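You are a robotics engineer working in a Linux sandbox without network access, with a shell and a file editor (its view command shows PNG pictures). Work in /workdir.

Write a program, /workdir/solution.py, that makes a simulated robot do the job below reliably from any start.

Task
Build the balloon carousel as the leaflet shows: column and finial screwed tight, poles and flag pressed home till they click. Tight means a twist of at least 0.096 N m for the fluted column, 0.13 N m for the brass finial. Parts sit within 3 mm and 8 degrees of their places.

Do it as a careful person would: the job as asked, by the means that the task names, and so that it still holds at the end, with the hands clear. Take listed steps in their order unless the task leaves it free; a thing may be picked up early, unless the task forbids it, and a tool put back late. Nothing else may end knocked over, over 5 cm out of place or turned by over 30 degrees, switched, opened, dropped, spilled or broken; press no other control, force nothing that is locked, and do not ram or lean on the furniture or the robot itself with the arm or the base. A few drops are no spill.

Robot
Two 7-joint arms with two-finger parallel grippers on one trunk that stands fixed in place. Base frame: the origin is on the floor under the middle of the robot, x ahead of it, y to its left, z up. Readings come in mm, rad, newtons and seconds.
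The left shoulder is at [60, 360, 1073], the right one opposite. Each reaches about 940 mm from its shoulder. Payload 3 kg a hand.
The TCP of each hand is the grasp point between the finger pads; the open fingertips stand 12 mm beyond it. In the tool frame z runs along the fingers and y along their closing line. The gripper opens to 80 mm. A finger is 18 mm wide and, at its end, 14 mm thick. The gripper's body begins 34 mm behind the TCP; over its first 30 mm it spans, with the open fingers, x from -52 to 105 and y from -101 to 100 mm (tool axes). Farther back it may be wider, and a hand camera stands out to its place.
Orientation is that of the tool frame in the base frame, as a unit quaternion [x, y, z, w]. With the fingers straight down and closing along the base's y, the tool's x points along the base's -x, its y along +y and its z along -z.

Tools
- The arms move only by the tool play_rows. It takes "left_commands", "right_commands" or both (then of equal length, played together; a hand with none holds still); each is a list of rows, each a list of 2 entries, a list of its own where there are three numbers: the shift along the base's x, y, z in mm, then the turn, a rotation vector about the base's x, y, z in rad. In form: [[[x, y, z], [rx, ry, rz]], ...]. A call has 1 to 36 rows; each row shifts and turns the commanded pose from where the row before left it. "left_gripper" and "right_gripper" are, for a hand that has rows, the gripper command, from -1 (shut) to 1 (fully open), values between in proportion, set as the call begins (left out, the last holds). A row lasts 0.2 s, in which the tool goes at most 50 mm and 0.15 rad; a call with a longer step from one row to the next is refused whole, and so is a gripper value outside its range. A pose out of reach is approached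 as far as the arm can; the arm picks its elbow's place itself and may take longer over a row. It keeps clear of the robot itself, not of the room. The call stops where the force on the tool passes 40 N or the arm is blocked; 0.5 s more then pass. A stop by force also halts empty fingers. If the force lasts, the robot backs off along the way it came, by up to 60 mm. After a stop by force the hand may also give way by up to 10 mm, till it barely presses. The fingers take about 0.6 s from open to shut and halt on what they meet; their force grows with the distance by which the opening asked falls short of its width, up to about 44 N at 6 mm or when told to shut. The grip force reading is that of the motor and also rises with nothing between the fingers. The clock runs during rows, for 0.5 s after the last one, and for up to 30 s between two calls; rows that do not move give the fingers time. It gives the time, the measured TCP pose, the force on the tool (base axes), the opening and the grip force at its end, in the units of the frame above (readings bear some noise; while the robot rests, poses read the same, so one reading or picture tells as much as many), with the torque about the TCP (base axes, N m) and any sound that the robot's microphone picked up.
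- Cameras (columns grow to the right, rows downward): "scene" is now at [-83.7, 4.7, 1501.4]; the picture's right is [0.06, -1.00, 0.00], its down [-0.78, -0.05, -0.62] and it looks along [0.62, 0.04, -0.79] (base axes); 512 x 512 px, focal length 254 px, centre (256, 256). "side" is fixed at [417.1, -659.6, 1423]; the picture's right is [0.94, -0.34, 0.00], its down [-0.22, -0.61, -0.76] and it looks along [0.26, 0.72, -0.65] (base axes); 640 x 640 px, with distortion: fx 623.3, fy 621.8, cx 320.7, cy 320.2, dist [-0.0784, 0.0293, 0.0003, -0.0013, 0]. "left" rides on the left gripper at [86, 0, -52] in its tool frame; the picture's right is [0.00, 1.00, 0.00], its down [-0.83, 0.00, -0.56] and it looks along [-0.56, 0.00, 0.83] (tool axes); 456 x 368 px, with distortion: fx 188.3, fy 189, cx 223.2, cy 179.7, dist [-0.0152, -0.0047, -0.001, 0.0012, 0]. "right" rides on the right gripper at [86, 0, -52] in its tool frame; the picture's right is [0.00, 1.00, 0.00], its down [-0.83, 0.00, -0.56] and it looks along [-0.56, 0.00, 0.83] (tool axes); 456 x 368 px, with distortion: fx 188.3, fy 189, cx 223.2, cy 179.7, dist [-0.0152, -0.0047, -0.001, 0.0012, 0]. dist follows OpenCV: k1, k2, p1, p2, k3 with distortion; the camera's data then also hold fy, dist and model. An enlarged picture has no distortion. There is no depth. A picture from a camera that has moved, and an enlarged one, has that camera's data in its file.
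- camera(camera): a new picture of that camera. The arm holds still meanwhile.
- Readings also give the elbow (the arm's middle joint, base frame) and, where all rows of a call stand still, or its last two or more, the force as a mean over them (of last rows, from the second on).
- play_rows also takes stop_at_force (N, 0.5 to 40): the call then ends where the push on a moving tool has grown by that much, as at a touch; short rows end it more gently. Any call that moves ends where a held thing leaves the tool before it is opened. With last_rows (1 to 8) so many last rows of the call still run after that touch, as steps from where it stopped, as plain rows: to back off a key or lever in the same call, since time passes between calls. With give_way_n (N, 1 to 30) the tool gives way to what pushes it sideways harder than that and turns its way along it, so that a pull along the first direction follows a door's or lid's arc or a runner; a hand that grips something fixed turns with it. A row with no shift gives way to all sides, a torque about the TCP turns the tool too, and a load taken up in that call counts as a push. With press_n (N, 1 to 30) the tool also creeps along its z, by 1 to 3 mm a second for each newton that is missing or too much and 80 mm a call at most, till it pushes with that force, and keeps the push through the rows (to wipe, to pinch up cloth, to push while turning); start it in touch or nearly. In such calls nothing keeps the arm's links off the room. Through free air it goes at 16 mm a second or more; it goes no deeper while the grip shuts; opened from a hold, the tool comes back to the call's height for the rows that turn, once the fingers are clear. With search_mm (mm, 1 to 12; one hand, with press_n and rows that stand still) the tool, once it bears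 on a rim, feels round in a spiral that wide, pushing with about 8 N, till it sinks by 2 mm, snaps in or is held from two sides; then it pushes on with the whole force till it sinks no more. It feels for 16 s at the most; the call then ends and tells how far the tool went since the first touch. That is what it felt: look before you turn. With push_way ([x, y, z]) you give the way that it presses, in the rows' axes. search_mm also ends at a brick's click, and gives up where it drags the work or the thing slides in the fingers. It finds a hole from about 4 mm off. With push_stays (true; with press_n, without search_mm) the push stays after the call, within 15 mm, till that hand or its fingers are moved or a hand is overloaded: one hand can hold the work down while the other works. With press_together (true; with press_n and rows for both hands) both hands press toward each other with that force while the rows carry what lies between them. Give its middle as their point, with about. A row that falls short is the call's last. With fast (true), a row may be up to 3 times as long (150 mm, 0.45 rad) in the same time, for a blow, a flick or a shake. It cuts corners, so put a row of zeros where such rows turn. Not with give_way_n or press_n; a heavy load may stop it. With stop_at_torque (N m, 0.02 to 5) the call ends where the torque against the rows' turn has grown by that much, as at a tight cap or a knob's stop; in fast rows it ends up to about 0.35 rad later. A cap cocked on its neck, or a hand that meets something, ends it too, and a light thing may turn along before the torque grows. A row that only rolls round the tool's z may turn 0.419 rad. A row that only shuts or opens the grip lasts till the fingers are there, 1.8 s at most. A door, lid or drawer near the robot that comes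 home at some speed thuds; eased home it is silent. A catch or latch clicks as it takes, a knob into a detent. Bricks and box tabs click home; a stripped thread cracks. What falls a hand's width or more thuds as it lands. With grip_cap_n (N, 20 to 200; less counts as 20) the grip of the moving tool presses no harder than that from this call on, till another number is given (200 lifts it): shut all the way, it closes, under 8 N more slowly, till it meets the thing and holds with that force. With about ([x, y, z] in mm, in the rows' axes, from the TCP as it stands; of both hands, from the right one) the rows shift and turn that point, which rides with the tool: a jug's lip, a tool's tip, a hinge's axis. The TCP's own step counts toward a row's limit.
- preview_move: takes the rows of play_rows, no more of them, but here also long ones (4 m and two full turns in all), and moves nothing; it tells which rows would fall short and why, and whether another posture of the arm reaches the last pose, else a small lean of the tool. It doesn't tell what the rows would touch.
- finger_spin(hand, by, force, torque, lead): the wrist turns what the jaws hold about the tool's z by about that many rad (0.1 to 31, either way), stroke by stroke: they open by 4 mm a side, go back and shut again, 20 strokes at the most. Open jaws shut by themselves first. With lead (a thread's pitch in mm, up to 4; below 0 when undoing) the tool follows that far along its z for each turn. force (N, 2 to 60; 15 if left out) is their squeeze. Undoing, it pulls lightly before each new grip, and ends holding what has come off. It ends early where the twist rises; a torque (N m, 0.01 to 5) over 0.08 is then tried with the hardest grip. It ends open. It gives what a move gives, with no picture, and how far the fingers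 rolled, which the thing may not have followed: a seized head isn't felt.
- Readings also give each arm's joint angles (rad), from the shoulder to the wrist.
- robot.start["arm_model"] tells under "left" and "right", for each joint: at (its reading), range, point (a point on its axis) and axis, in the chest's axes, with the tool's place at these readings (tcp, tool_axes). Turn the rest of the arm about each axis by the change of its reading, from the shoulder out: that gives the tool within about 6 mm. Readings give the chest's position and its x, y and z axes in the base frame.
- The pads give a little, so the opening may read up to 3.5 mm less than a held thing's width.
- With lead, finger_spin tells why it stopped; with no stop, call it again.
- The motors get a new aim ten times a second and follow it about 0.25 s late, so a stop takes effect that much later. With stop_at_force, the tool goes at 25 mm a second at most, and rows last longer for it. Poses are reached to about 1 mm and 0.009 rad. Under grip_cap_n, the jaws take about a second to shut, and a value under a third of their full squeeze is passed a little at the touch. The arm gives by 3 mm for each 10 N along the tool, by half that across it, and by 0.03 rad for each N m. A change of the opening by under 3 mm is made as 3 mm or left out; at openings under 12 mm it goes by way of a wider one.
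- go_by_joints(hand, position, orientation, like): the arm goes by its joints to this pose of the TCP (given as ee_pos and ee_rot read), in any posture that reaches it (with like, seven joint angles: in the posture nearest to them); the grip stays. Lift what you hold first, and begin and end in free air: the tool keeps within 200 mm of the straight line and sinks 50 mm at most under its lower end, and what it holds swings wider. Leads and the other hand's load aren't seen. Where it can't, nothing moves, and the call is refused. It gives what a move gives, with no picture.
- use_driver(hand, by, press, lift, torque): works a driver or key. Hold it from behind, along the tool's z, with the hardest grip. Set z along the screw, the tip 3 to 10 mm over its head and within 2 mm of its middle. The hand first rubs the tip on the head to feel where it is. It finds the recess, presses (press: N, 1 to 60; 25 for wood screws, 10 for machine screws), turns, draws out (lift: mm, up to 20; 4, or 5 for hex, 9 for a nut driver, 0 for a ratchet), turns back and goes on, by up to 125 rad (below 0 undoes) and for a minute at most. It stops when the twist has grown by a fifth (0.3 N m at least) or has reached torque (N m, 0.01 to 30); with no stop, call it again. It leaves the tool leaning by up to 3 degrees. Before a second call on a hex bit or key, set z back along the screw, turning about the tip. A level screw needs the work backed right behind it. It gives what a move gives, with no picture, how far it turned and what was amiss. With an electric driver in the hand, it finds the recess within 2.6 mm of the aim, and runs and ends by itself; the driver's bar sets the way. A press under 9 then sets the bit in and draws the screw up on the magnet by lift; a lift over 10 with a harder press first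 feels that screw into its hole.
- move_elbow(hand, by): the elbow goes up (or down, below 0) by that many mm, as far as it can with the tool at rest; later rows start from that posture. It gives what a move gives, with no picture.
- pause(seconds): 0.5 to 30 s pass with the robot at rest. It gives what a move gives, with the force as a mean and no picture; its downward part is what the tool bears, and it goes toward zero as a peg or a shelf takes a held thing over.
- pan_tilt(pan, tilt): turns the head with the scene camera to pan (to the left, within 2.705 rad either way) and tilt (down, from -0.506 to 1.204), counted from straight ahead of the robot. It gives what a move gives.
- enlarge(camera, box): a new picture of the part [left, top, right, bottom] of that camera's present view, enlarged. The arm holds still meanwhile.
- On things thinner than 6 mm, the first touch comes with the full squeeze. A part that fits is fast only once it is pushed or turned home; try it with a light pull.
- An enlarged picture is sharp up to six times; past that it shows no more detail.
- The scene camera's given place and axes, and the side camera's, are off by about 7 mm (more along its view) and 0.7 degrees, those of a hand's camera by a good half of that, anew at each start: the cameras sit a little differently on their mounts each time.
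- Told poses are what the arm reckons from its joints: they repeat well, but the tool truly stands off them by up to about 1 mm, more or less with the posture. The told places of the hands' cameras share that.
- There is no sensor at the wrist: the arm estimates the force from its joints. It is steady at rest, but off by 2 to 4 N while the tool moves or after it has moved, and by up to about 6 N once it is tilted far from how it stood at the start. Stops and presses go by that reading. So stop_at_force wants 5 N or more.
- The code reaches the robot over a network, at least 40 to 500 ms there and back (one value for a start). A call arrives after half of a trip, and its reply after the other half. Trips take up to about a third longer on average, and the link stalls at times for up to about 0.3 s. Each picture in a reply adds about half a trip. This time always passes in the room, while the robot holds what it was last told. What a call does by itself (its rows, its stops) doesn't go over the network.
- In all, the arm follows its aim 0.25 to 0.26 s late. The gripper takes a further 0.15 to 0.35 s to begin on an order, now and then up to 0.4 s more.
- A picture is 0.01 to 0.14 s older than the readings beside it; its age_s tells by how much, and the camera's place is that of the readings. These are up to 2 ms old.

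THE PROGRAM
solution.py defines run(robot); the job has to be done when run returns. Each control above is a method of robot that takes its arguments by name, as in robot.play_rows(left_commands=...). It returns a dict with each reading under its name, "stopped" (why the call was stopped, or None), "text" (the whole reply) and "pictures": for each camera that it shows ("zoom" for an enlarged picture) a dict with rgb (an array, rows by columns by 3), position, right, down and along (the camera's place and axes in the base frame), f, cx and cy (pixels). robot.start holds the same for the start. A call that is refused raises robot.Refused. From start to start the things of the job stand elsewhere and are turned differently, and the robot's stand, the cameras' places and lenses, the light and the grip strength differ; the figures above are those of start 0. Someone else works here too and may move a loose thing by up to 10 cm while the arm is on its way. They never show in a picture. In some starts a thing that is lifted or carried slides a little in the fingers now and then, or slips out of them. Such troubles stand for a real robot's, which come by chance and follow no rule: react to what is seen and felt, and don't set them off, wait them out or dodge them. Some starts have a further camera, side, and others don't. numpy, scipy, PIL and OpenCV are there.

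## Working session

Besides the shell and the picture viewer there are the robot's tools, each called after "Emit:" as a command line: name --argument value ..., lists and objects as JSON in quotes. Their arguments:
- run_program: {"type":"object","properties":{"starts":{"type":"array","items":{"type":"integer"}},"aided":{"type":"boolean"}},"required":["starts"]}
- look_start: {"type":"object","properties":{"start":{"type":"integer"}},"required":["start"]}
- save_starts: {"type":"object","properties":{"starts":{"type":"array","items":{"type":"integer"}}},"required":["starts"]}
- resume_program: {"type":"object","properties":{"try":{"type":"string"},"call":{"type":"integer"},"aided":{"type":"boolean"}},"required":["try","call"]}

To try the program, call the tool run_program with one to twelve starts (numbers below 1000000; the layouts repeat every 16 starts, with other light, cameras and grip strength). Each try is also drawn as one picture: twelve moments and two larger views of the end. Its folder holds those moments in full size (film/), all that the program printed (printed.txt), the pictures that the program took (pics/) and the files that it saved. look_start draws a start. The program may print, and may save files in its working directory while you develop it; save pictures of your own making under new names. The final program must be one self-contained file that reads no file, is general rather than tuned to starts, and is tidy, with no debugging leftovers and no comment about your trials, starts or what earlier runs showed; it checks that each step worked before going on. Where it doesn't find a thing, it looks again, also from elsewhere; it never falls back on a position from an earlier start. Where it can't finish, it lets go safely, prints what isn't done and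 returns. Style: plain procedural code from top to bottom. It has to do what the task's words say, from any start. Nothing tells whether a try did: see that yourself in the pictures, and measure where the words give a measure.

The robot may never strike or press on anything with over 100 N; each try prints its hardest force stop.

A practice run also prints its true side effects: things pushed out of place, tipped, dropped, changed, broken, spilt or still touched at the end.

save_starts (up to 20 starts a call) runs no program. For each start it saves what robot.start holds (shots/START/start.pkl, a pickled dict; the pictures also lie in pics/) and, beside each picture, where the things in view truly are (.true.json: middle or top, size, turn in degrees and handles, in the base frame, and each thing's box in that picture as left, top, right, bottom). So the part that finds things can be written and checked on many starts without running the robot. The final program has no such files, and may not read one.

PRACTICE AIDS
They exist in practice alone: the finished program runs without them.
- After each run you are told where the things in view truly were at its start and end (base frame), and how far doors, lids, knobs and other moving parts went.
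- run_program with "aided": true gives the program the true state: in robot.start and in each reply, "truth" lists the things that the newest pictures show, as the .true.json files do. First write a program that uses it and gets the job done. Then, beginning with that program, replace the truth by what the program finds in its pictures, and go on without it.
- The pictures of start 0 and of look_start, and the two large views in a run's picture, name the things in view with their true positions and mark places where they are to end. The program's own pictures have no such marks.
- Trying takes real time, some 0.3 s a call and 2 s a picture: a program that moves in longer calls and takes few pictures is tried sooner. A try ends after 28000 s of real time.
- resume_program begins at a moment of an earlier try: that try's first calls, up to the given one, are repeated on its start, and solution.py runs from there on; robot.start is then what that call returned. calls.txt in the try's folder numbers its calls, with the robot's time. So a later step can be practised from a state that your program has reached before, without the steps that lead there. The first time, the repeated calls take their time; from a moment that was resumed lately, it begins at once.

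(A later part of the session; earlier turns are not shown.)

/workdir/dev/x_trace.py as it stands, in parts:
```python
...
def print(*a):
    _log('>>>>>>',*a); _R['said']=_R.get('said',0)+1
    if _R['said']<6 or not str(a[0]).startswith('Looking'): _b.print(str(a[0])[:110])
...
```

Emit:
run_program --starts '[142,143,144,145,146,147,148,149,150,151,152,153]' --aided false

```text
start 142: the program ran to its end; ended at 989 s after 553 calls; force stops 0; side effects: none; picture: runs/056_start142/film.png
truly, at the start (base frame, mm): carousel base middle [660.0, 58.0, 747.0], turned -24.0 degrees; little balloon middle [571.0, -63.0, 745.0], turned 177.0 degrees; little balloon middle [554.0, -225.0, 745.0], turned -167.0 degrees; little balloon middle [653.0, -246.0, 745.0], turned -143.0 degrees; little balloon middle [828.0, 118.0, 745.0], turned 43.0 degrees; striped canopy middle [654.0, 367.0, 739.0], turned -57.0 degrees; fluted column middle [822.0, 273.0, 803.0], turned -89.0 degrees; brass pole middle [647.0, -122.0, 788.0], turned -88.0 degrees; brass pole middle [707.0, -119.0, 788.0], turned -88.0 degrees; brass pole middle [767.0, -116.0, 788.0], turned -88.0 degrees; brass pole middle [826.0, -114.0, 788.0], turned -88.0 degrees; brass finial middle [831.0, 426.0, 734.0], turned -57.0 degrees; little flag middle [625.0, 191.0, 725.0], turned -159.0 degrees; carousel parts board middle [738.0, -150.0, 738.0], turned -88.0 degrees; hat band middle [795.0, -380.0, 726.0], turned -90.0 degrees; straw hat brim middle [650.0, -430.0, 729.0], turned -78.0 degrees
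truly, at the end (base frame, mm): carousel base middle [659.0, 60.0, 747.0], turned -44.0 degrees; little balloon middle [705.0, 61.0, 805.0], turned -174.0 degrees; little balloon middle [660.0, 14.0, 805.0], turned 163.0 degrees; little balloon middle [658.0, 105.0, 805.0], turned -112.0 degrees; little balloon middle [613.0, 59.0, 805.0], turned 85.0 degrees; striped canopy middle [660.0, 60.0, 873.0], turned -44.0 degrees; fluted column middle [659.0, 60.0, 832.0], turned -128.0 degrees; brass pole middle [660.0, 14.0, 812.0], turned -126.0 degrees; brass pole middle [705.0, 61.0, 812.0], turned -96.0 degrees; brass pole middle [658.0, 106.0, 812.0], turned -59.0 degrees; brass pole middle [613.0, 59.0, 812.0], turned 36.0 degrees; brass finial middle [659.0, 60.0, 906.0], turned -83.0 degrees; little flag middle [655.0, 65.0, 931.0], turned 136.0 degrees
The carousel is built.

start 143: the program ran to its end; ended at 942 s after 552 calls; force stops 0; side effects: none; picture: runs/056_start143/film.png
truly, at the start (base frame, mm): carousel base middle [737.0, 60.0, 747.0], turned -91.0 degrees; little balloon middle [723.0, -244.0, 763.0], turned 107.0 degrees; little balloon middle [601.0, 53.0, 745.0], turned -98.0 degrees; little balloon middle [561.0, -50.0, 745.0], turned -59.0 degrees; little balloon middle [769.0, -64.0, 745.0], turned -40.0 degrees; striped canopy middle [605.0, 323.0, 739.0], turned -35.0 degrees; fluted column middle [759.0, 248.0, 803.0], turned -96.0 degrees; brass pole middle [655.0, -173.0, 788.0], turned -81.0 degrees; brass pole middle [714.0, -164.0, 788.0], turned -81.0 degrees; brass pole middle [773.0, -155.0, 788.0], turned -81.0 degrees; brass pole middle [833.0, -145.0, 788.0], turned -81.0 degrees; brass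 finial middle [779.0, 200.0, 734.0], turned 153.0 degrees; little flag middle [544.0, 184.0, 726.0], turned -164.0 degrees; carousel parts board middle [749.0, -191.0, 738.0], turned -81.0 degrees; peg board middle [765.0, 303.0, 732.0], turned -96.0 degrees; straw hat brim middle [650.0, -480.0, 729.0], turned -78.0 degrees
truly, at the end (base frame, mm): carousel base middle [697.0, 10.0, 747.0], turned -91.0 degrees; little balloon middle [664.0, -22.0, 805.0], turned 132.0 degrees; little balloon middle [666.0, 43.0, 805.0], turned 28.0 degrees; little balloon middle [729.0, -23.0, 805.0], turned 129.0 degrees; little balloon middle [731.0, 42.0, 805.0], turned -137.0 degrees; striped canopy middle [697.0, 10.0, 873.0], turned -92.0 degrees; fluted column middle [697.0, 10.0, 832.0], turned -123.0 degrees; brass pole middle [665.0, 43.0, 812.0], turned 53.0 degrees; brass pole middle [730.0, 42.0, 812.0], turned -93.0 degrees; brass pole middle [729.0, -23.0, 812.0], turned -102.0 degrees; brass pole middle [664.0, -22.0, 812.0], turned 34.0 degrees; brass finial middle [697.0, 10.0, 906.0], turned 115.0 degrees; little flag middle [704.0, 9.0, 931.0], turned -5.0 degrees
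The carousel is built.

start 144: the program ran to its end; ended at 1382 s after 819 calls; force stops 0; side effects: none; picture: runs/056_start144/film.png
truly, at the start (base frame, mm): carousel base middle [713.0, -12.0, 747.0], turned -6.0 degrees; little balloon middle [729.0, -295.0, 745.0], turned -24.0 degrees; little balloon middle [895.0, -148.0, 745.0], turned 0.0 degrees; little balloon middle [621.0, -124.0, 745.0], turned 26.0 degrees; little balloon middle [665.0, -334.0, 745.0], turned 12.0 degrees; striped canopy middle [676.0, 194.0, 739.0], turned 123.0 degrees; fluted column middle [853.0, 217.0, 803.0], turned -90.0 degrees; brass pole middle [665.0, -178.0, 788.0], turned -90.0 degrees; brass pole middle [725.0, -178.0, 788.0], turned -90.0 degrees; brass pole middle [785.0, -178.0, 788.0], turned -90.0 degrees; brass pole middle [845.0, -178.0, 788.0], turned -90.0 degrees; brass finial middle [834.0, -14.0, 734.0], turned 165.0 degrees; little flag middle [810.0, 392.0, 726.0], turned 93.0 degrees; carousel parts board middle [755.0, -210.0, 738.0], turned -90.0 degrees; straw hat brim middle [700.0, -480.0, 729.0], turned -78.0 degrees
truly, at the end (base frame, mm): carousel base middle [644.0, 9.0, 747.0], turned 6.0 degrees; little balloon middle [679.0, -20.0, 805.0], turned -162.0 degrees; little balloon middle [615.0, -26.0, 805.0], turned 16.0 degrees; little balloon middle [673.0, 45.0, 805.0], turned 6.0 degrees; little balloon middle [609.0, 38.0, 805.0], turned -9.0 degrees; striped canopy middle [644.0, 9.0, 873.0], turned 96.0 degrees; fluted column middle [644.0, 9.0, 832.0], turned -112.0 degrees; brass pole middle [673.0, 45.0, 812.0], turned -126.0 degrees; brass pole middle [679.0, -20.0, 812.0], turned -149.0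 degrees; brass pole middle [615.0, -26.0, 812.0], turned 93.0 degrees; brass pole middle [608.0, 38.0, 812.0], turned 92.0 degrees; brass finial middle [644.0, 9.0, 906.0], turned 179.0 degrees; little flag middle [643.0, 16.0, 931.0], turned 99.0 degrees
Looking again: stopped in row 5 (right hand): the held thing left the tool; the commanded pose is now the measured one.
Looking again: the pole 4 does not go in.
Looking again: the balloon red is not where it was.
The carousel is built.

start 145: the program ran to its end; ended at 1150 s after 630 calls; force stops 0; side effects: none; picture: runs/056_start145/film.png
truly, at the start (base frame, mm): carousel base middle [808.0, 82.0, 747.0], turned -2.0 degrees; little balloon middle [863.0, -84.0, 745.0], turned -3.0 degrees; little balloon middle [537.0, -3.0, 745.0], turned 125.0 degrees; little balloon middle [636.0, -94.0, 745.0], turned -64.0 degrees; little balloon middle [837.0, -305.0, 745.0], turned 149.0 degrees; striped canopy middle [687.0, 260.0, 739.0], turned 2.0 degrees; fluted column middle [800.0, 215.0, 803.0], turned -90.0 degrees; brass pole middle [620.0, -163.0, 788.0], turned -90.0 degrees; brass pole middle [680.0, -163.0, 788.0], turned -90.0 degrees; brass pole middle [740.0, -162.0, 788.0], turned -90.0 degrees; brass pole middle [800.0, -162.0, 788.0], turned -90.0 degrees; brass finial middle [689.0, 103.0, 734.0], turned -54.0 degrees; little flag middle [849.0, 270.0, 726.0], turned -120.0 degrees; carousel parts board middle [710.0, -194.0, 738.0], turned -90.0 degrees; peg board middle [800.0, 270.0, 732.0], turned -90.0 degrees
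truly, at the end (base frame, mm): carousel base middle [669.0, -10.0, 747.0], turned -22.0 degrees; little balloon middle [650.0, 32.0, 805.0], turned -36.0 degrees; little balloon middle [711.0, 8.0, 805.0], turned 172.0 degrees; little balloon middle [626.0, -29.0, 805.0], turned 17.0 degrees; little balloon middle [687.0, -53.0, 805.0], turned -82.0 degrees; striped canopy middle [669.0, -11.0, 873.0], turned -21.0 degrees; fluted column middle [669.0, -10.0, 832.0], turned -132.0 degrees; brass pole middle [651.0, 32.0, 812.0], turned 32.0 degrees; brass pole middle [711.0, 8.0, 812.0], turned -112.0 degrees; brass pole middle [687.0, -52.0, 812.0], turned -126.0 degrees; brass pole middle [627.0, -28.0, 812.0], turned 72.0 degrees; brass finial middle [669.0, -10.0, 906.0], turned -102.0 degrees; little flag middle [667.0, -16.0, 931.0], turned -109.0 degrees
Looking again: stopped in row 5 (right hand): the held thing left the tool; the commanded pose is now the measured one.
The carousel is built.

start 146: the program ran to its end; ended at 1216 s after 587 calls; force stops 0; side effects: none; picture: runs/056_start146/film.png
truly, at the start (base frame, mm): carousel base middle [678.0, 9.0, 747.0], turned 118.0 degrees; little balloon middle [815.0, -121.0, 745.0], turned 113.0 degrees; little balloon middle [536.0, -207.0, 745.0], turned 134.0 degrees; little balloon middle [679.0, -248.0, 763.0], turned 145.0 degrees; little balloon middle [844.0, -50.0, 745.0], turned 89.0 degrees; striped canopy middle [656.0, 197.0, 739.0], turned 65.0 degrees; fluted column middle [824.0, 231.0, 803.0], turned -83.0 degrees; brass pole middle [623.0, -196.0, 788.0], turned -90.0 degrees; brass pole middle [683.0, -196.0, 788.0], turned -90.0 degrees; brass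 pole middle [743.0, -196.0, 788.0], turned -90.0 degrees; brass pole middle [803.0, -197.0, 788.0], turned -90.0 degrees; brass finial middle [793.0, 425.0, 734.0], turned 109.0 degrees; little flag middle [717.0, 398.0, 726.0], turned -82.0 degrees; carousel parts board middle [712.0, -228.0, 738.0], turned -90.0 degrees; straw hat brim middle [650.0, -480.0, 729.0], turned -78.0 degrees; hat band middle [795.0, -430.0, 726.0], turned -90.0 degrees
truly, at the end (base frame, mm): carousel base middle [677.0, 7.0, 747.0], turned 108.0 degrees; little balloon middle [637.0, 28.0, 805.0], turned 113.0 degrees; little balloon middle [697.0, 48.0, 805.0], turned -108.0 degrees; little balloon middle [657.0, -34.0, 805.0], turned -28.0 degrees; little balloon middle [717.0, -14.0, 805.0], turned 117.0 degrees; striped canopy middle [677.0, 8.0, 873.0], turned 18.0 degrees; fluted column middle [677.0, 7.0, 832.0], turned -109.0 degrees; brass pole middle [636.0, 28.0, 812.0], turned -104.0 degrees; brass pole middle [718.0, -14.0, 812.0], turned -100.0 degrees; brass pole middle [698.0, 48.0, 812.0], turned -44.0 degrees; brass pole middle [656.0, -34.0, 812.0], turned 100.0 degrees; brass finial middle [677.0, 7.0, 906.0], turned 40.0 degrees; little flag middle [679.0, 1.0, 931.0], turned -68.0 degrees
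The carousel is built.

start 147: the program ran to its end; ended at 1033 s after 608 calls; force stops 0; side effects: none; picture: runs/056_start147/film.png
truly, at the start (base frame, mm): carousel base middle [751.0, 111.0, 747.0], turned 179.0 degrees; little balloon middle [624.0, -252.0, 745.0], turned 59.0 degrees; little balloon middle [713.0, -77.0, 745.0], turned -9.0 degrees; little balloon middle [758.0, -21.0, 745.0], turned 63.0 degrees; little balloon middle [861.0, -41.0, 745.0], turned 84.0 degrees; striped canopy middle [635.0, 349.0, 739.0], turned -131.0 degrees; fluted column middle [794.0, 279.0, 803.0], turned -79.0 degrees; brass pole middle [615.0, -128.0, 788.0], turned -90.0 degrees; brass pole middle [675.0, -128.0, 788.0], turned -90.0 degrees; brass pole middle [735.0, -128.0, 788.0], turned -90.0 degrees; brass pole middle [795.0, -128.0, 788.0], turned -90.0 degrees; brass finial middle [859.0, 237.0, 734.0], turned -145.0 degrees; little flag middle [849.0, 319.0, 725.0], turned -118.0 degrees; carousel parts board middle [705.0, -160.0, 738.0], turned -90.0 degrees; hat band middle [795.0, -380.0, 726.0], turned -90.0 degrees; straw hat brim middle [650.0, -430.0, 729.0], turned -78.0 degrees
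truly, at the end (base frame, mm): carousel base middle [665.0, 94.0, 747.0], turned 146.0 degrees; little balloon middle [673.0, 49.0, 805.0], turned -161.0 degrees; little balloon middle [620.0, 85.0, 805.0], turned 64.0 degrees; little balloon middle [710.0, 103.0, 805.0], turned -80.0 degrees; little balloon middle [656.0, 139.0, 805.0], turned 44.0 degrees; striped canopy middle [665.0, 95.0, 873.0], turned -124.0 degrees; fluted column middle [665.0, 94.0, 832.0], turned -130.0 degrees; brass pole middle [656.0, 139.0, 812.0], turned 32.0 degrees; brass pole middle [710.0, 103.0, 812.0], turned 12.0 degrees; brass pole middle [673.0, 49.0, 812.0], turned -168.0 degrees; brass pole middle [619.0, 85.0, 812.0], turned 21.0 degrees; brass finial middle [665.0, 94.0, 906.0], turned 177.0 degrees; little flag middle [669.0, 99.0, 931.0], turned 51.0 degrees
Looking again: the balloon red is not where it was.
The carousel is built.

start 148: the program ran to its end; ended at 1131 s after 572 calls; force stops 0; side effects: none; picture: runs/056_start148/film.png
truly, at the start (base frame, mm): carousel base middle [762.0, 10.0, 747.0], turned -138.0 degrees; little balloon middle [589.0, -8.0, 745.0], turned 131.0 degrees; little balloon middle [730.0, -332.0, 745.0], turned 32.0 degrees; little balloon middle [551.0, -266.0, 745.0], turned -125.0 degrees; little balloon middle [818.0, -128.0, 745.0], turned 12.0 degrees; striped canopy middle [620.0, 260.0, 739.0], turned -93.0 degrees; fluted column middle [769.0, 180.0, 803.0], turned -74.0 degrees; brass pole middle [577.0, -194.0, 788.0], turned -82.0 degrees; brass pole middle [636.0, -186.0, 788.0], turned -82.0 degrees; brass pole middle [696.0, -177.0, 788.0], turned -82.0 degrees; brass pole middle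 [755.0, -168.0, 788.0], turned -82.0 degrees; brass finial middle [620.0, 79.0, 734.0], turned -136.0 degrees; little flag middle [872.0, 340.0, 726.0], turned 102.0 degrees; peg board middle [755.0, 233.0, 732.0], turned -74.0 degrees; carousel parts board middle [670.0, -213.0, 738.0], turned -82.0 degrees
truly, at the end (base frame, mm): carousel base middle [714.0, 1.0, 747.0], turned -153.0 degrees; little balloon middle [669.0, 15.0, 805.0], turned 128.0 degrees; little balloon middle [727.0, 44.0, 805.0], turned 2.0 degrees; little balloon middle [699.0, -43.0, 805.0], turned 153.0 degrees; little balloon middle [757.0, -13.0, 805.0], turned 40.0 degrees; striped canopy middle [714.0, 2.0, 873.0], turned -153.0 degrees; fluted column middle [714.0, 1.0, 832.0], turned -107.0 degrees; brass pole middle [670.0, 15.0, 812.0], turned 114.0 degrees; brass pole middle [700.0, -43.0, 812.0], turned -179.0 degrees; brass pole middle [757.0, -13.0, 812.0], turned -98.0 degrees; brass pole middle [728.0, 45.0, 812.0], turned -27.0 degrees; brass finial middle [714.0, 1.0, 906.0], turned -178.0 degrees; little flag middle [717.0, -5.0, 931.0], turned -61.0 degrees
The carousel is built.

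start 149: the program ran to its end; ended at 1091 s after 630 calls; force stops 1, the hardest at 40 N; side effects: none; picture: runs/056_start149/film.png
truly, at the start (base frame, mm): carousel base middle [720.0, -30.0, 747.0], turned -89.0 degrees; little balloon middle [622.0, -320.0, 745.0], turned -166.0 degrees; little balloon middle [544.0, -144.0, 745.0], turned 177.0 degrees; little balloon middle [544.0, -261.0, 745.0], turned 129.0 degrees; little balloon middle [854.0, -219.0, 732.0], turned -86.0 degrees; striped canopy middle [657.0, 207.0, 739.0], turned 14.0 degrees; fluted column middle [801.0, 221.0, 803.0], turned -85.0 degrees; brass pole middle [623.0, -170.0, 788.0], turned -91.0 degrees; brass pole middle [683.0, -171.0, 788.0], turned -91.0 degrees; brass pole middle [743.0, -172.0, 788.0], turned -91.0 degrees; brass pole middle [803.0, -173.0, 788.0], turned -91.0 degrees; brass finial middle [805.0, 156.0, 734.0], turned -117.0 degrees; little flag middle [883.0, 277.0, 726.0], turned 82.0 degrees; carousel parts board middle [713.0, -203.0, 738.0], turned -91.0 degrees; peg board middle [796.0, 276.0, 732.0], turned -85.0 degrees; straw hat brim middle [650.0, -480.0, 729.0], turned -78.0 degrees
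truly, at the end (base frame, mm): carousel base middle [702.0, -19.0, 747.0], turned -104.0 degrees; little balloon middle [663.0, -42.0, 805.0], turned -133.0 degrees; little balloon middle [678.0, 20.0, 805.0], turned 91.0 degrees; little balloon middle [726.0, -59.0, 805.0], turned -71.0 degrees; little balloon middle [742.0, 5.0, 805.0], turned 174.0 degrees; striped canopy middle [703.0, -19.0, 873.0], turned -15.0 degrees; fluted column middle [702.0, -19.0, 832.0], turned -126.0 degrees; brass pole middle [663.0, -43.0, 812.0], turned 14.0 degrees; brass pole middle [742.0, 4.0, 812.0], turned -48.0 degrees; brass pole middle [726.0, -59.0, 812.0], turned -168.0 degrees; brass pole middle [679.0, 20.0, 812.0], turned 27.0 degrees; brass finial middle [702.0, -19.0, 906.0], turned -157.0 degrees; little flag middle [709.0, -21.0, 931.0], turned -13.0 degrees
The carousel is built.

start 150: the program ran to its end; ended at 945 s after 542 calls; force stops 0; side effects: none; picture: runs/056_start150/film.png
truly, at the start (base frame, mm): carousel base middle [650.0, 38.0, 747.0], turned 84.0 degrees; little balloon middle [611.0, -308.0, 745.0], turned 87.0 degrees; little balloon middle [789.0, -157.0, 745.0], turned 80.0 degrees; little balloon middle [711.0, -122.0, 745.0], turned -28.0 degrees; little balloon middle [620.0, -75.0, 745.0], turned 144.0 degrees; striped canopy middle [699.0, 271.0, 739.0], turned 91.0 degrees; fluted column middle [825.0, 133.0, 803.0], turned -91.0 degrees; brass pole middle [639.0, -222.0, 788.0], turned -81.0 degrees; brass pole middle [698.0, -212.0, 788.0], turned -81.0 degrees; brass pole middle [757.0, -203.0, 788.0], turned -81.0 degrees; brass pole middle [816.0, -193.0, 788.0], turned -81.0 degrees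; brass finial middle [568.0, 240.0, 734.0], turned -88.0 degrees; little flag middle [795.0, 279.0, 725.0], turned -77.0 degrees; carousel parts board middle [733.0, -239.0, 738.0], turned -81.0 degrees; hat band middle [795.0, -430.0, 726.0], turned -90.0 degrees; straw hat brim middle [650.0, -480.0, 729.0], turned -78.0 degrees
truly, at the end (base frame, mm): carousel base middle [650.0, 44.0, 747.0], turned 59.0 degrees; little balloon middle [695.0, 55.0, 805.0], turned 86.0 degrees; little balloon middle [661.0, -1.0, 805.0], turned 10.0 degrees; little balloon middle [640.0, 89.0, 805.0], turned 120.0 degrees; little balloon middle [606.0, 33.0, 805.0], turned -133.0 degrees; striped canopy middle [650.0, 44.0, 873.0], turned 58.0 degrees; fluted column middle [650.0, 44.0, 832.0], turned -125.0 degrees; brass pole middle [640.0, 88.0, 812.0], turned 62.0 degrees; brass pole middle [695.0, 54.0, 812.0], turned -93.0 degrees; brass pole middle [661.0, -1.0, 812.0], turned -164.0 degrees; brass pole middle [606.0, 33.0, 812.0], turned 23.0 degrees; brass finial middle [650.0, 44.0, 906.0], turned -166.0 degrees; little flag middle [645.0, 47.0, 931.0], turned 150.0 degrees
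The carousel is built.

start 151: the program ran to its end; ended at 1081 s after 559 calls; force stops 0; side effects: none; picture: runs/056_start151/film.png
truly, at the start (base frame, mm): carousel base middle [670.0, -9.0, 747.0], turned 127.0 degrees; little balloon middle [567.0, -269.0, 745.0], turned 70.0 degrees; little balloon middle [720.0, -297.0, 745.0], turned 84.0 degrees; little balloon middle [540.0, -175.0, 745.0], turned 9.0 degrees; little balloon middle [842.0, -122.0, 745.0], turned 142.0 degrees; striped canopy middle [636.0, 178.0, 739.0], turned -16.0 degrees; fluted column middle [794.0, 206.0, 803.0], turned -78.0 degrees; brass pole middle [637.0, -161.0, 788.0], turned -94.0 degrees; brass pole middle [697.0, -165.0, 788.0], turned -94.0 degrees; brass pole middle [757.0, -168.0, 788.0], turned -94.0 degrees; brass pole middle [817.0, -172.0, 788.0], turned -94.0 degrees; brass finial middle [703.0, 400.0, 734.0], turned 134.0 degrees; little flag middle [689.0, 311.0, 725.0], turned 87.0 degrees; peg board middle [782.0, 259.0, 732.0], turned -78.0 degrees; carousel parts board middle [725.0, -199.0, 738.0], turned -94.0 degrees; straw hat brim middle [650.0, -480.0, 729.0], turned -78.0 degrees
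truly, at the end (base frame, mm): carousel base middle [669.0, -7.0, 747.0], turned 118.0 degrees; little balloon middle [626.0, 6.0, 805.0], turned 46.0 degrees; little balloon middle [683.0, 37.0, 805.0], turned 26.0 degrees; little balloon middle [656.0, -51.0, 805.0], turned -26.0 degrees; little balloon middle [713.0, -21.0, 805.0], turned -85.0 degrees; striped canopy middle [669.0, -6.0, 873.0], turned -63.0 degrees; fluted column middle [669.0, -7.0, 832.0], turned -106.0 degrees; brass pole middle [683.0, 37.0, 812.0], turned -41.0 degrees; brass pole middle [713.0, -21.0, 812.0], turned -106.0 degrees; brass pole middle [656.0, -51.0, 812.0], turned 153.0 degrees; brass pole middle [626.0, 7.0, 812.0], turned 37.0 degrees; brass finial middle [669.0, -7.0, 906.0], turned 42.0 degrees; little flag middle [672.0, -13.0, 931.0], turned -66.0 degrees
Looking again: the pole 4 is not where it was.
The carousel is built.

start 152: the program ran to its end; ended at 1225 s after 595 calls; force stops 0; side effects: none; picture: runs/056_start152/film.png
truly, at the start (base frame, mm): carousel base middle [745.0, -24.0, 747.0], turned 37.0 degrees; little balloon middle [577.0, -367.0, 745.0], turned -93.0 degrees; little balloon middle [679.0, -156.0, 745.0], turned 140.0 degrees; little balloon middle [660.0, -384.0, 745.0], turned 26.0 degrees; little balloon middle [774.0, -158.0, 745.0], turned -134.0 degrees; striped canopy middle [604.0, 193.0, 739.0], turned -25.0 degrees; fluted column middle [777.0, 206.0, 803.0], turned -84.0 degrees; brass pole middle [599.0, -229.0, 788.0], turned -89.0 degrees; brass pole middle [659.0, -227.0, 788.0], turned -89.0 degrees; brass pole middle [719.0, -226.0, 788.0], turned -89.0 degrees; brass pole middle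 [779.0, -224.0, 788.0], turned -89.0 degrees; brass finial middle [763.0, 363.0, 736.0], turned 16.0 degrees; little flag middle [724.0, 188.0, 725.0], turned 133.0 degrees; carousel parts board middle [690.0, -258.0, 738.0], turned -89.0 degrees; peg board middle [771.0, 260.0, 732.0], turned -84.0 degrees
truly, at the end (base frame, mm): carousel base middle [606.0, -46.0, 747.0], turned 33.0 degrees; little balloon middle [561.0, -35.0, 805.0], turned -75.0 degrees; little balloon middle [615.0, -1.0, 805.0], turned 97.0 degrees; little balloon middle [596.0, -90.0, 805.0], turned -80.0 degrees; little balloon middle [651.0, -55.0, 805.0], turned -97.0 degrees; striped canopy middle [606.0, -46.0, 873.0], turned -58.0 degrees; fluted column middle [606.0, -46.0, 832.0], turned -119.0 degrees; brass pole middle [561.0, -36.0, 812.0], turned 123.0 degrees; brass pole middle [615.0, -1.0, 812.0], turned -31.0 degrees; brass pole middle [650.0, -55.0, 812.0], turned -92.0 degrees; brass pole middle [596.0, -91.0, 812.0], turned -179.0 degrees; brass finial middle [606.0, -46.0, 906.0], turned -44.0 degrees; little flag middle [609.0, -51.0, 931.0], turned -60.0 degrees
The carousel is built.

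start 153: the program ran to its end; ended at 1153 s after 593 calls; force stops 0; side effects: none; picture: runs/056_start153/film.png
truly, at the start (base frame, mm): carousel base middle [719.0, 69.0, 747.0], turned 179.0 degrees; little balloon middle [861.0, -136.0, 745.0], turned -170.0 degrees; little balloon middle [801.0, -115.0, 745.0], turned -178.0 degrees; little balloon middle [551.0, -74.0, 745.0], turned -172.0 degrees; little balloon middle [687.0, -95.0, 745.0], turned -90.0 degrees; striped canopy middle [615.0, 258.0, 739.0], turned -14.0 degrees; fluted column middle [799.0, 220.0, 803.0], turned -97.0 degrees; brass pole middle [636.0, -203.0, 788.0], turned -98.0 degrees; brass pole middle [695.0, -211.0, 788.0], turned -98.0 degrees; brass pole middle [755.0, -219.0, 788.0], turned -98.0 degrees; brass pole middle [814.0, -227.0, 788.0], turned -98.0 degrees; brass finial middle [694.0, 372.0, 734.0], turned 42.0 degrees; little flag middle [585.0, 100.0, 725.0], turned -124.0 degrees; straw hat brim middle [650.0, -480.0, 729.0], turned -78.0 degrees; hat block middle [720.0, -680.0, 749.0], turned -90.0 degrees
truly, at the end (base frame, mm): carousel base middle [693.0, 26.0, 747.0], turned 160.0 degrees; little balloon middle [651.0, 7.0, 805.0], turned 173.0 degrees; little balloon middle [674.0, 68.0, 805.0], turned -90.0 degrees; little balloon middle [713.0, -16.0, 805.0], turned 26.0 degrees; little balloon middle [734.0, 46.0, 805.0], turned -168.0 degrees; striped canopy middle [693.0, 27.0, 873.0], turned -109.0 degrees; fluted column middle [693.0, 26.0, 832.0], turned -132.0 degrees; brass pole middle [673.0, 68.0, 812.0], turned 43.0 degrees; brass pole middle [734.0, 46.0, 812.0], turned -56.0 degrees; brass pole middle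 [712.0, -15.0, 812.0], turned -175.0 degrees; brass pole middle [651.0, 7.0, 812.0], turned 5.0 degrees; brass finial middle [693.0, 26.0, 906.0], turned -32.0 degrees; little flag middle [699.0, 24.0, 931.0], turned -21.0 degrees
Looking again: the canopy is not where it was.
The carousel is built.
```

View /workdir/runs/056_start149/film.png

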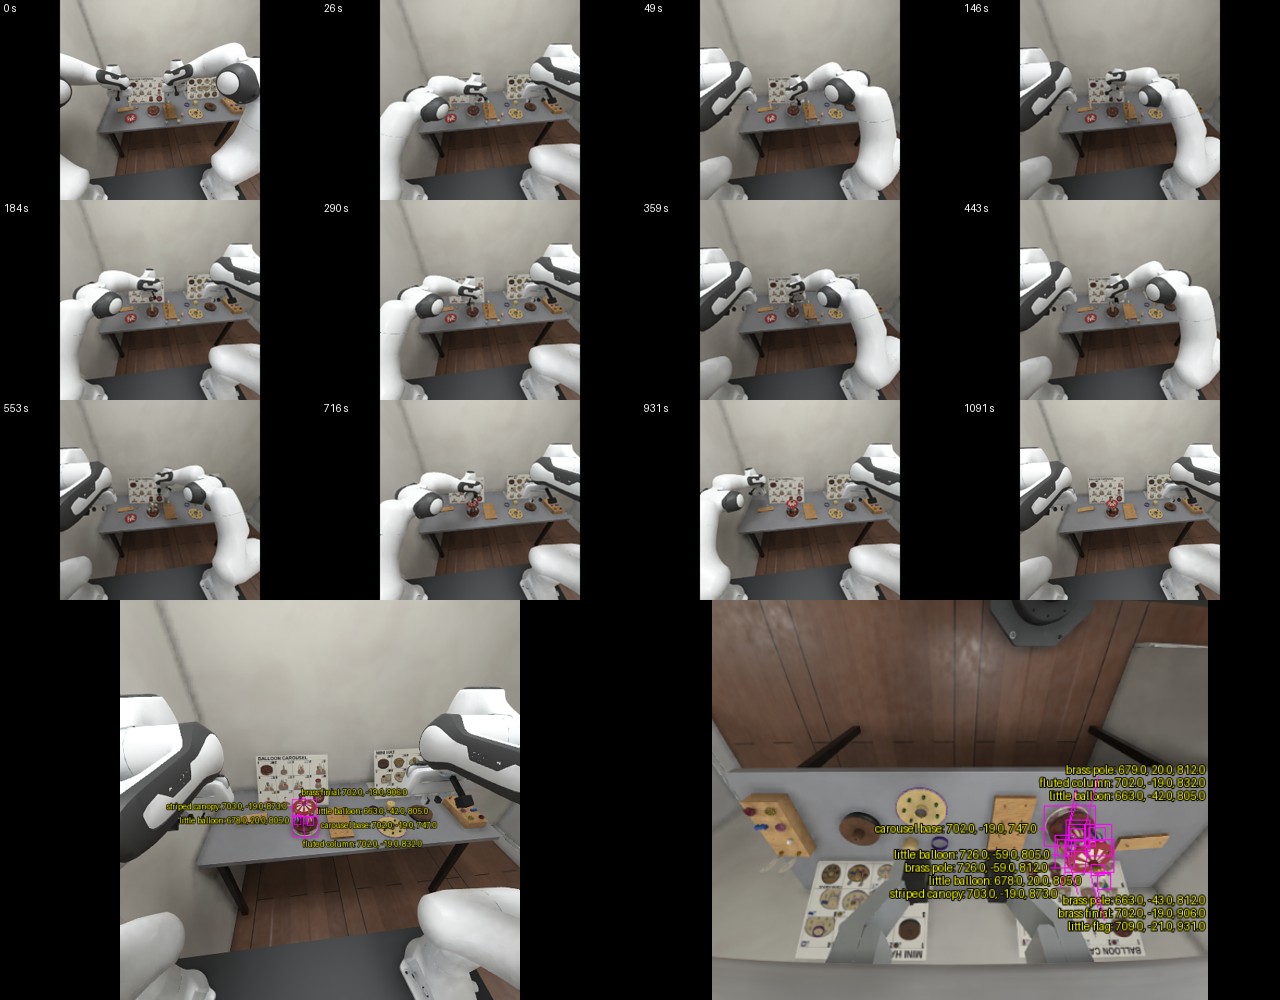

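```bash
cd /workdir; ls runs/056_start149 runs/056_start149/film; grep -v "s \(play_rows\|enlarge\|go_by_joints\|finger_spin\|pause\)$" runs/056_start149/calls.txt | head; cat runs/056_start149/printed.txt; awk '{print $4}' runs/056_start149/calls.txt | uniq -c | awk '$1>14{print}' | head -20; grep -c finger_spin runs/056_start1*/calls.txt
```

```text
runs/056_start149:
calls.txt
film
film.png
pics
printed.txt
solution.py

runs/056_start149/film:
00_0s.png
01_26s.png
02_49s.png
03_146s.png
04_184s.png
05_290s.png
06_359s.png
07_443s.png
08_553s.png
09_716s.png
10_931s.png
11_1091s.png
The carousel is built.
     23 play_rows
     34 play_rows
runs/056_start142/calls.txt:5
runs/056_start143/calls.txt:5
runs/056_start144/calls.txt:5
runs/056_start145/calls.txt:5
runs/056_start146/calls.txt:5
runs/056_start147/calls.txt:5
runs/056_start148/calls.txt:5
runs/056_start149/calls.txt:5
runs/056_start150/calls.txt:5
runs/056_start151/calls.txt:5
runs/056_start152/calls.txt:5
runs/056_start153/calls.txt:5
```

```bash
cd /workdir; python3 - <<'E'
import glob,cv2,numpy as np
ims=[]
for s in range(142,154):
    fs=sorted(glob.glob(f'runs/056_start{s}/pics/*_zoom.png'),key=lambda x:int(x.split('/')[-1].split('_')[0]))
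    im=cv2.resize(cv2.imread(fs[-2]),(340,278)); cv2.putText(im,str(s),(5,20),0,0.7,(0,255,255),2); ims.append(im)
cv2.imwrite('/tmp/ends.png',np.vstack([np.hstack(ims[i:i+4]) for i in (0,4,8)]))
# true end places as reported: base xy, base turn, balloons (red, blue, yellow, green), canopy xy+turn, flag turn
T={142:((659,60),-44,[(705,61),(660,14),(658,105),(613,59)],(660,60),-44,136),
143:((697,10),-91,[(664,-22),(666,43),(729,-23),(731,42)],(697,10),-92,-5),
144:((644,9),6,[(679,-20),(615,-26),(673,45),(609,38)],(644,9),96,99),
145:((669,-10),-22,[(650,32),(711,8),(626,-29),(687,-53)],(669,-11),-21,-109),
146:((677,7),108,[(637,28),(697,48),(657,-34),(717,-14)],(677,8),18,-68),
147:((665,94),146,[(673,49),(620,85),(710,103),(656,139)],(665,95),-124,51),
148:((714,1),-153,[(669,15),(727,44),(699,-43),(757,-13)],(714,2),-153,-61),
149:((702,-19),-104,[(663,-42),(678,20),(726,-59),(742,5)],(703,-19),-15,-13),
150:((650,44),59,[(695,55),(661,-1),(640,89),(606,33)],(650,44),58,150),
151:((669,-7),118,[(626,6),(683,37),(656,-51),(713,-21)],(669,-6),-63,-66),
152:((606,-46),33,[(561,-35),(615,-1),(596,-90),(651,-55)],(606,-46),-58,-60),
153:((693,26),160,[(651,7),(674,68),(713,-16),(734,46)],(693,27),-109,-21)}
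w=lambda a,p:(a+p/2)%p-p/2
for s,(b,t,B,c,ct,ft) in T.items():
    d=np.array(B)-b; a=np.degrees(np.arctan2(d[:,1],d[:,0])); red=a[0]-w(a[0]-t-45,90)
    want=np.radians(red+np.array([0,270,90,180])); off=np.linalg.norm(d-46*np.c_[np.cos(want),np.sin(want)],axis=1)
    print(s,'balloons off',off.round(1),'canopy',np.hypot(*np.subtract(c,b)).round(1),w(ct-t,90),'flag',round(w(ft-red-135,360)))
E
awk '{print $1,$2,$4}' runs/056_start149/calls.txt | awk '{if($3==p){n++}else{if(n>14)print s,n,p; n=1;s=$1" "$2;p=$3}}'; grep -n finger_spin runs/056_start149/calls.txt; cmp solution.py runs/056_start149/solution.py && echo same
```

```text
142 balloons off [0.2 0.2 1.  0.2] canopy 1.0 0.0 flag 0
143 balloons off [0.1 1.  0.1 0.9] canopy 0.0 -1.0 flag -4
144 balloons off [0.8 0.8 0.3 0.8] canopy 0.0 0.0 flag 3
145 balloons off [1.1 0.3 1.2 0.7] canopy 1.0 1.0 flag 3
146 balloons off [1.  0.9 0.9 1. ] canopy 1.0 0.0 flag 4
147 balloons off [0.8 0.3 0.3 0.3] canopy 1.0 0.0 flag -5
148 balloons off [1.3 1.4 0.8 0.8] canopy 1.0 0.0 flag 2
149 balloons off [0.8 0.5 0.6 0.6] canopy 1.0 -1.0 flag 1
150 balloons off [0.4 0.4 1.2 0.6] canopy 0.0 -1.0 flag 1
151 balloons off [1.1 0.6 0.4 0.6] canopy 1.0 -1.0 flag -4
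152 balloons off [1.4 0.6 1.1 0.6] canopy 0.0 -1.0 flag -3
153 balloons off [0.5 0.5 0.6 0.9] canopy 1.0 1.0 flag -1
125 277.9 23 play_rows
475 887.2 34 play_rows
118:118 238.5 s finger_spin
124:124 274.9 s finger_spin
465:465 775.9 s finger_spin
468:468 825.4 s finger_spin
474:474 884.3 s finger_spin
same
```

View /tmp/ends.png

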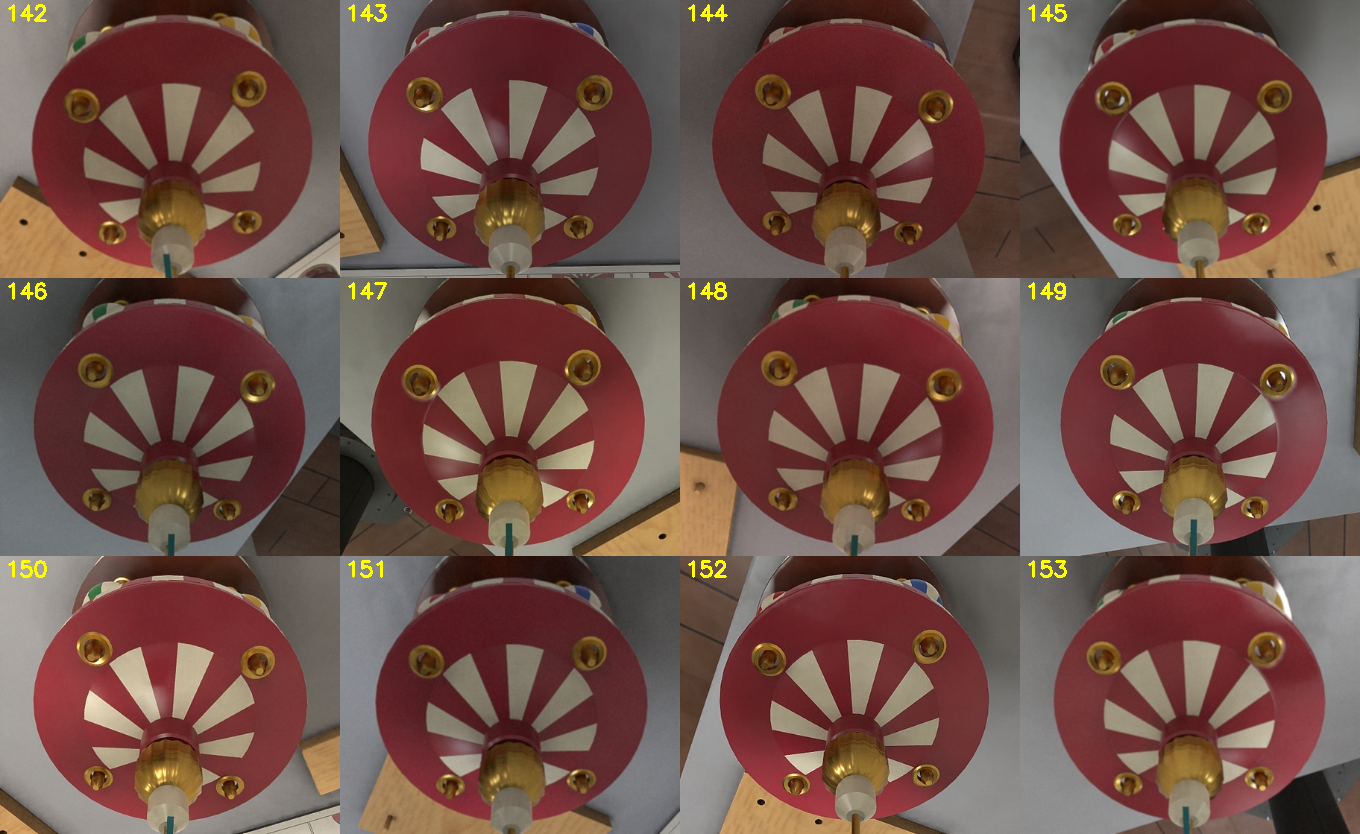

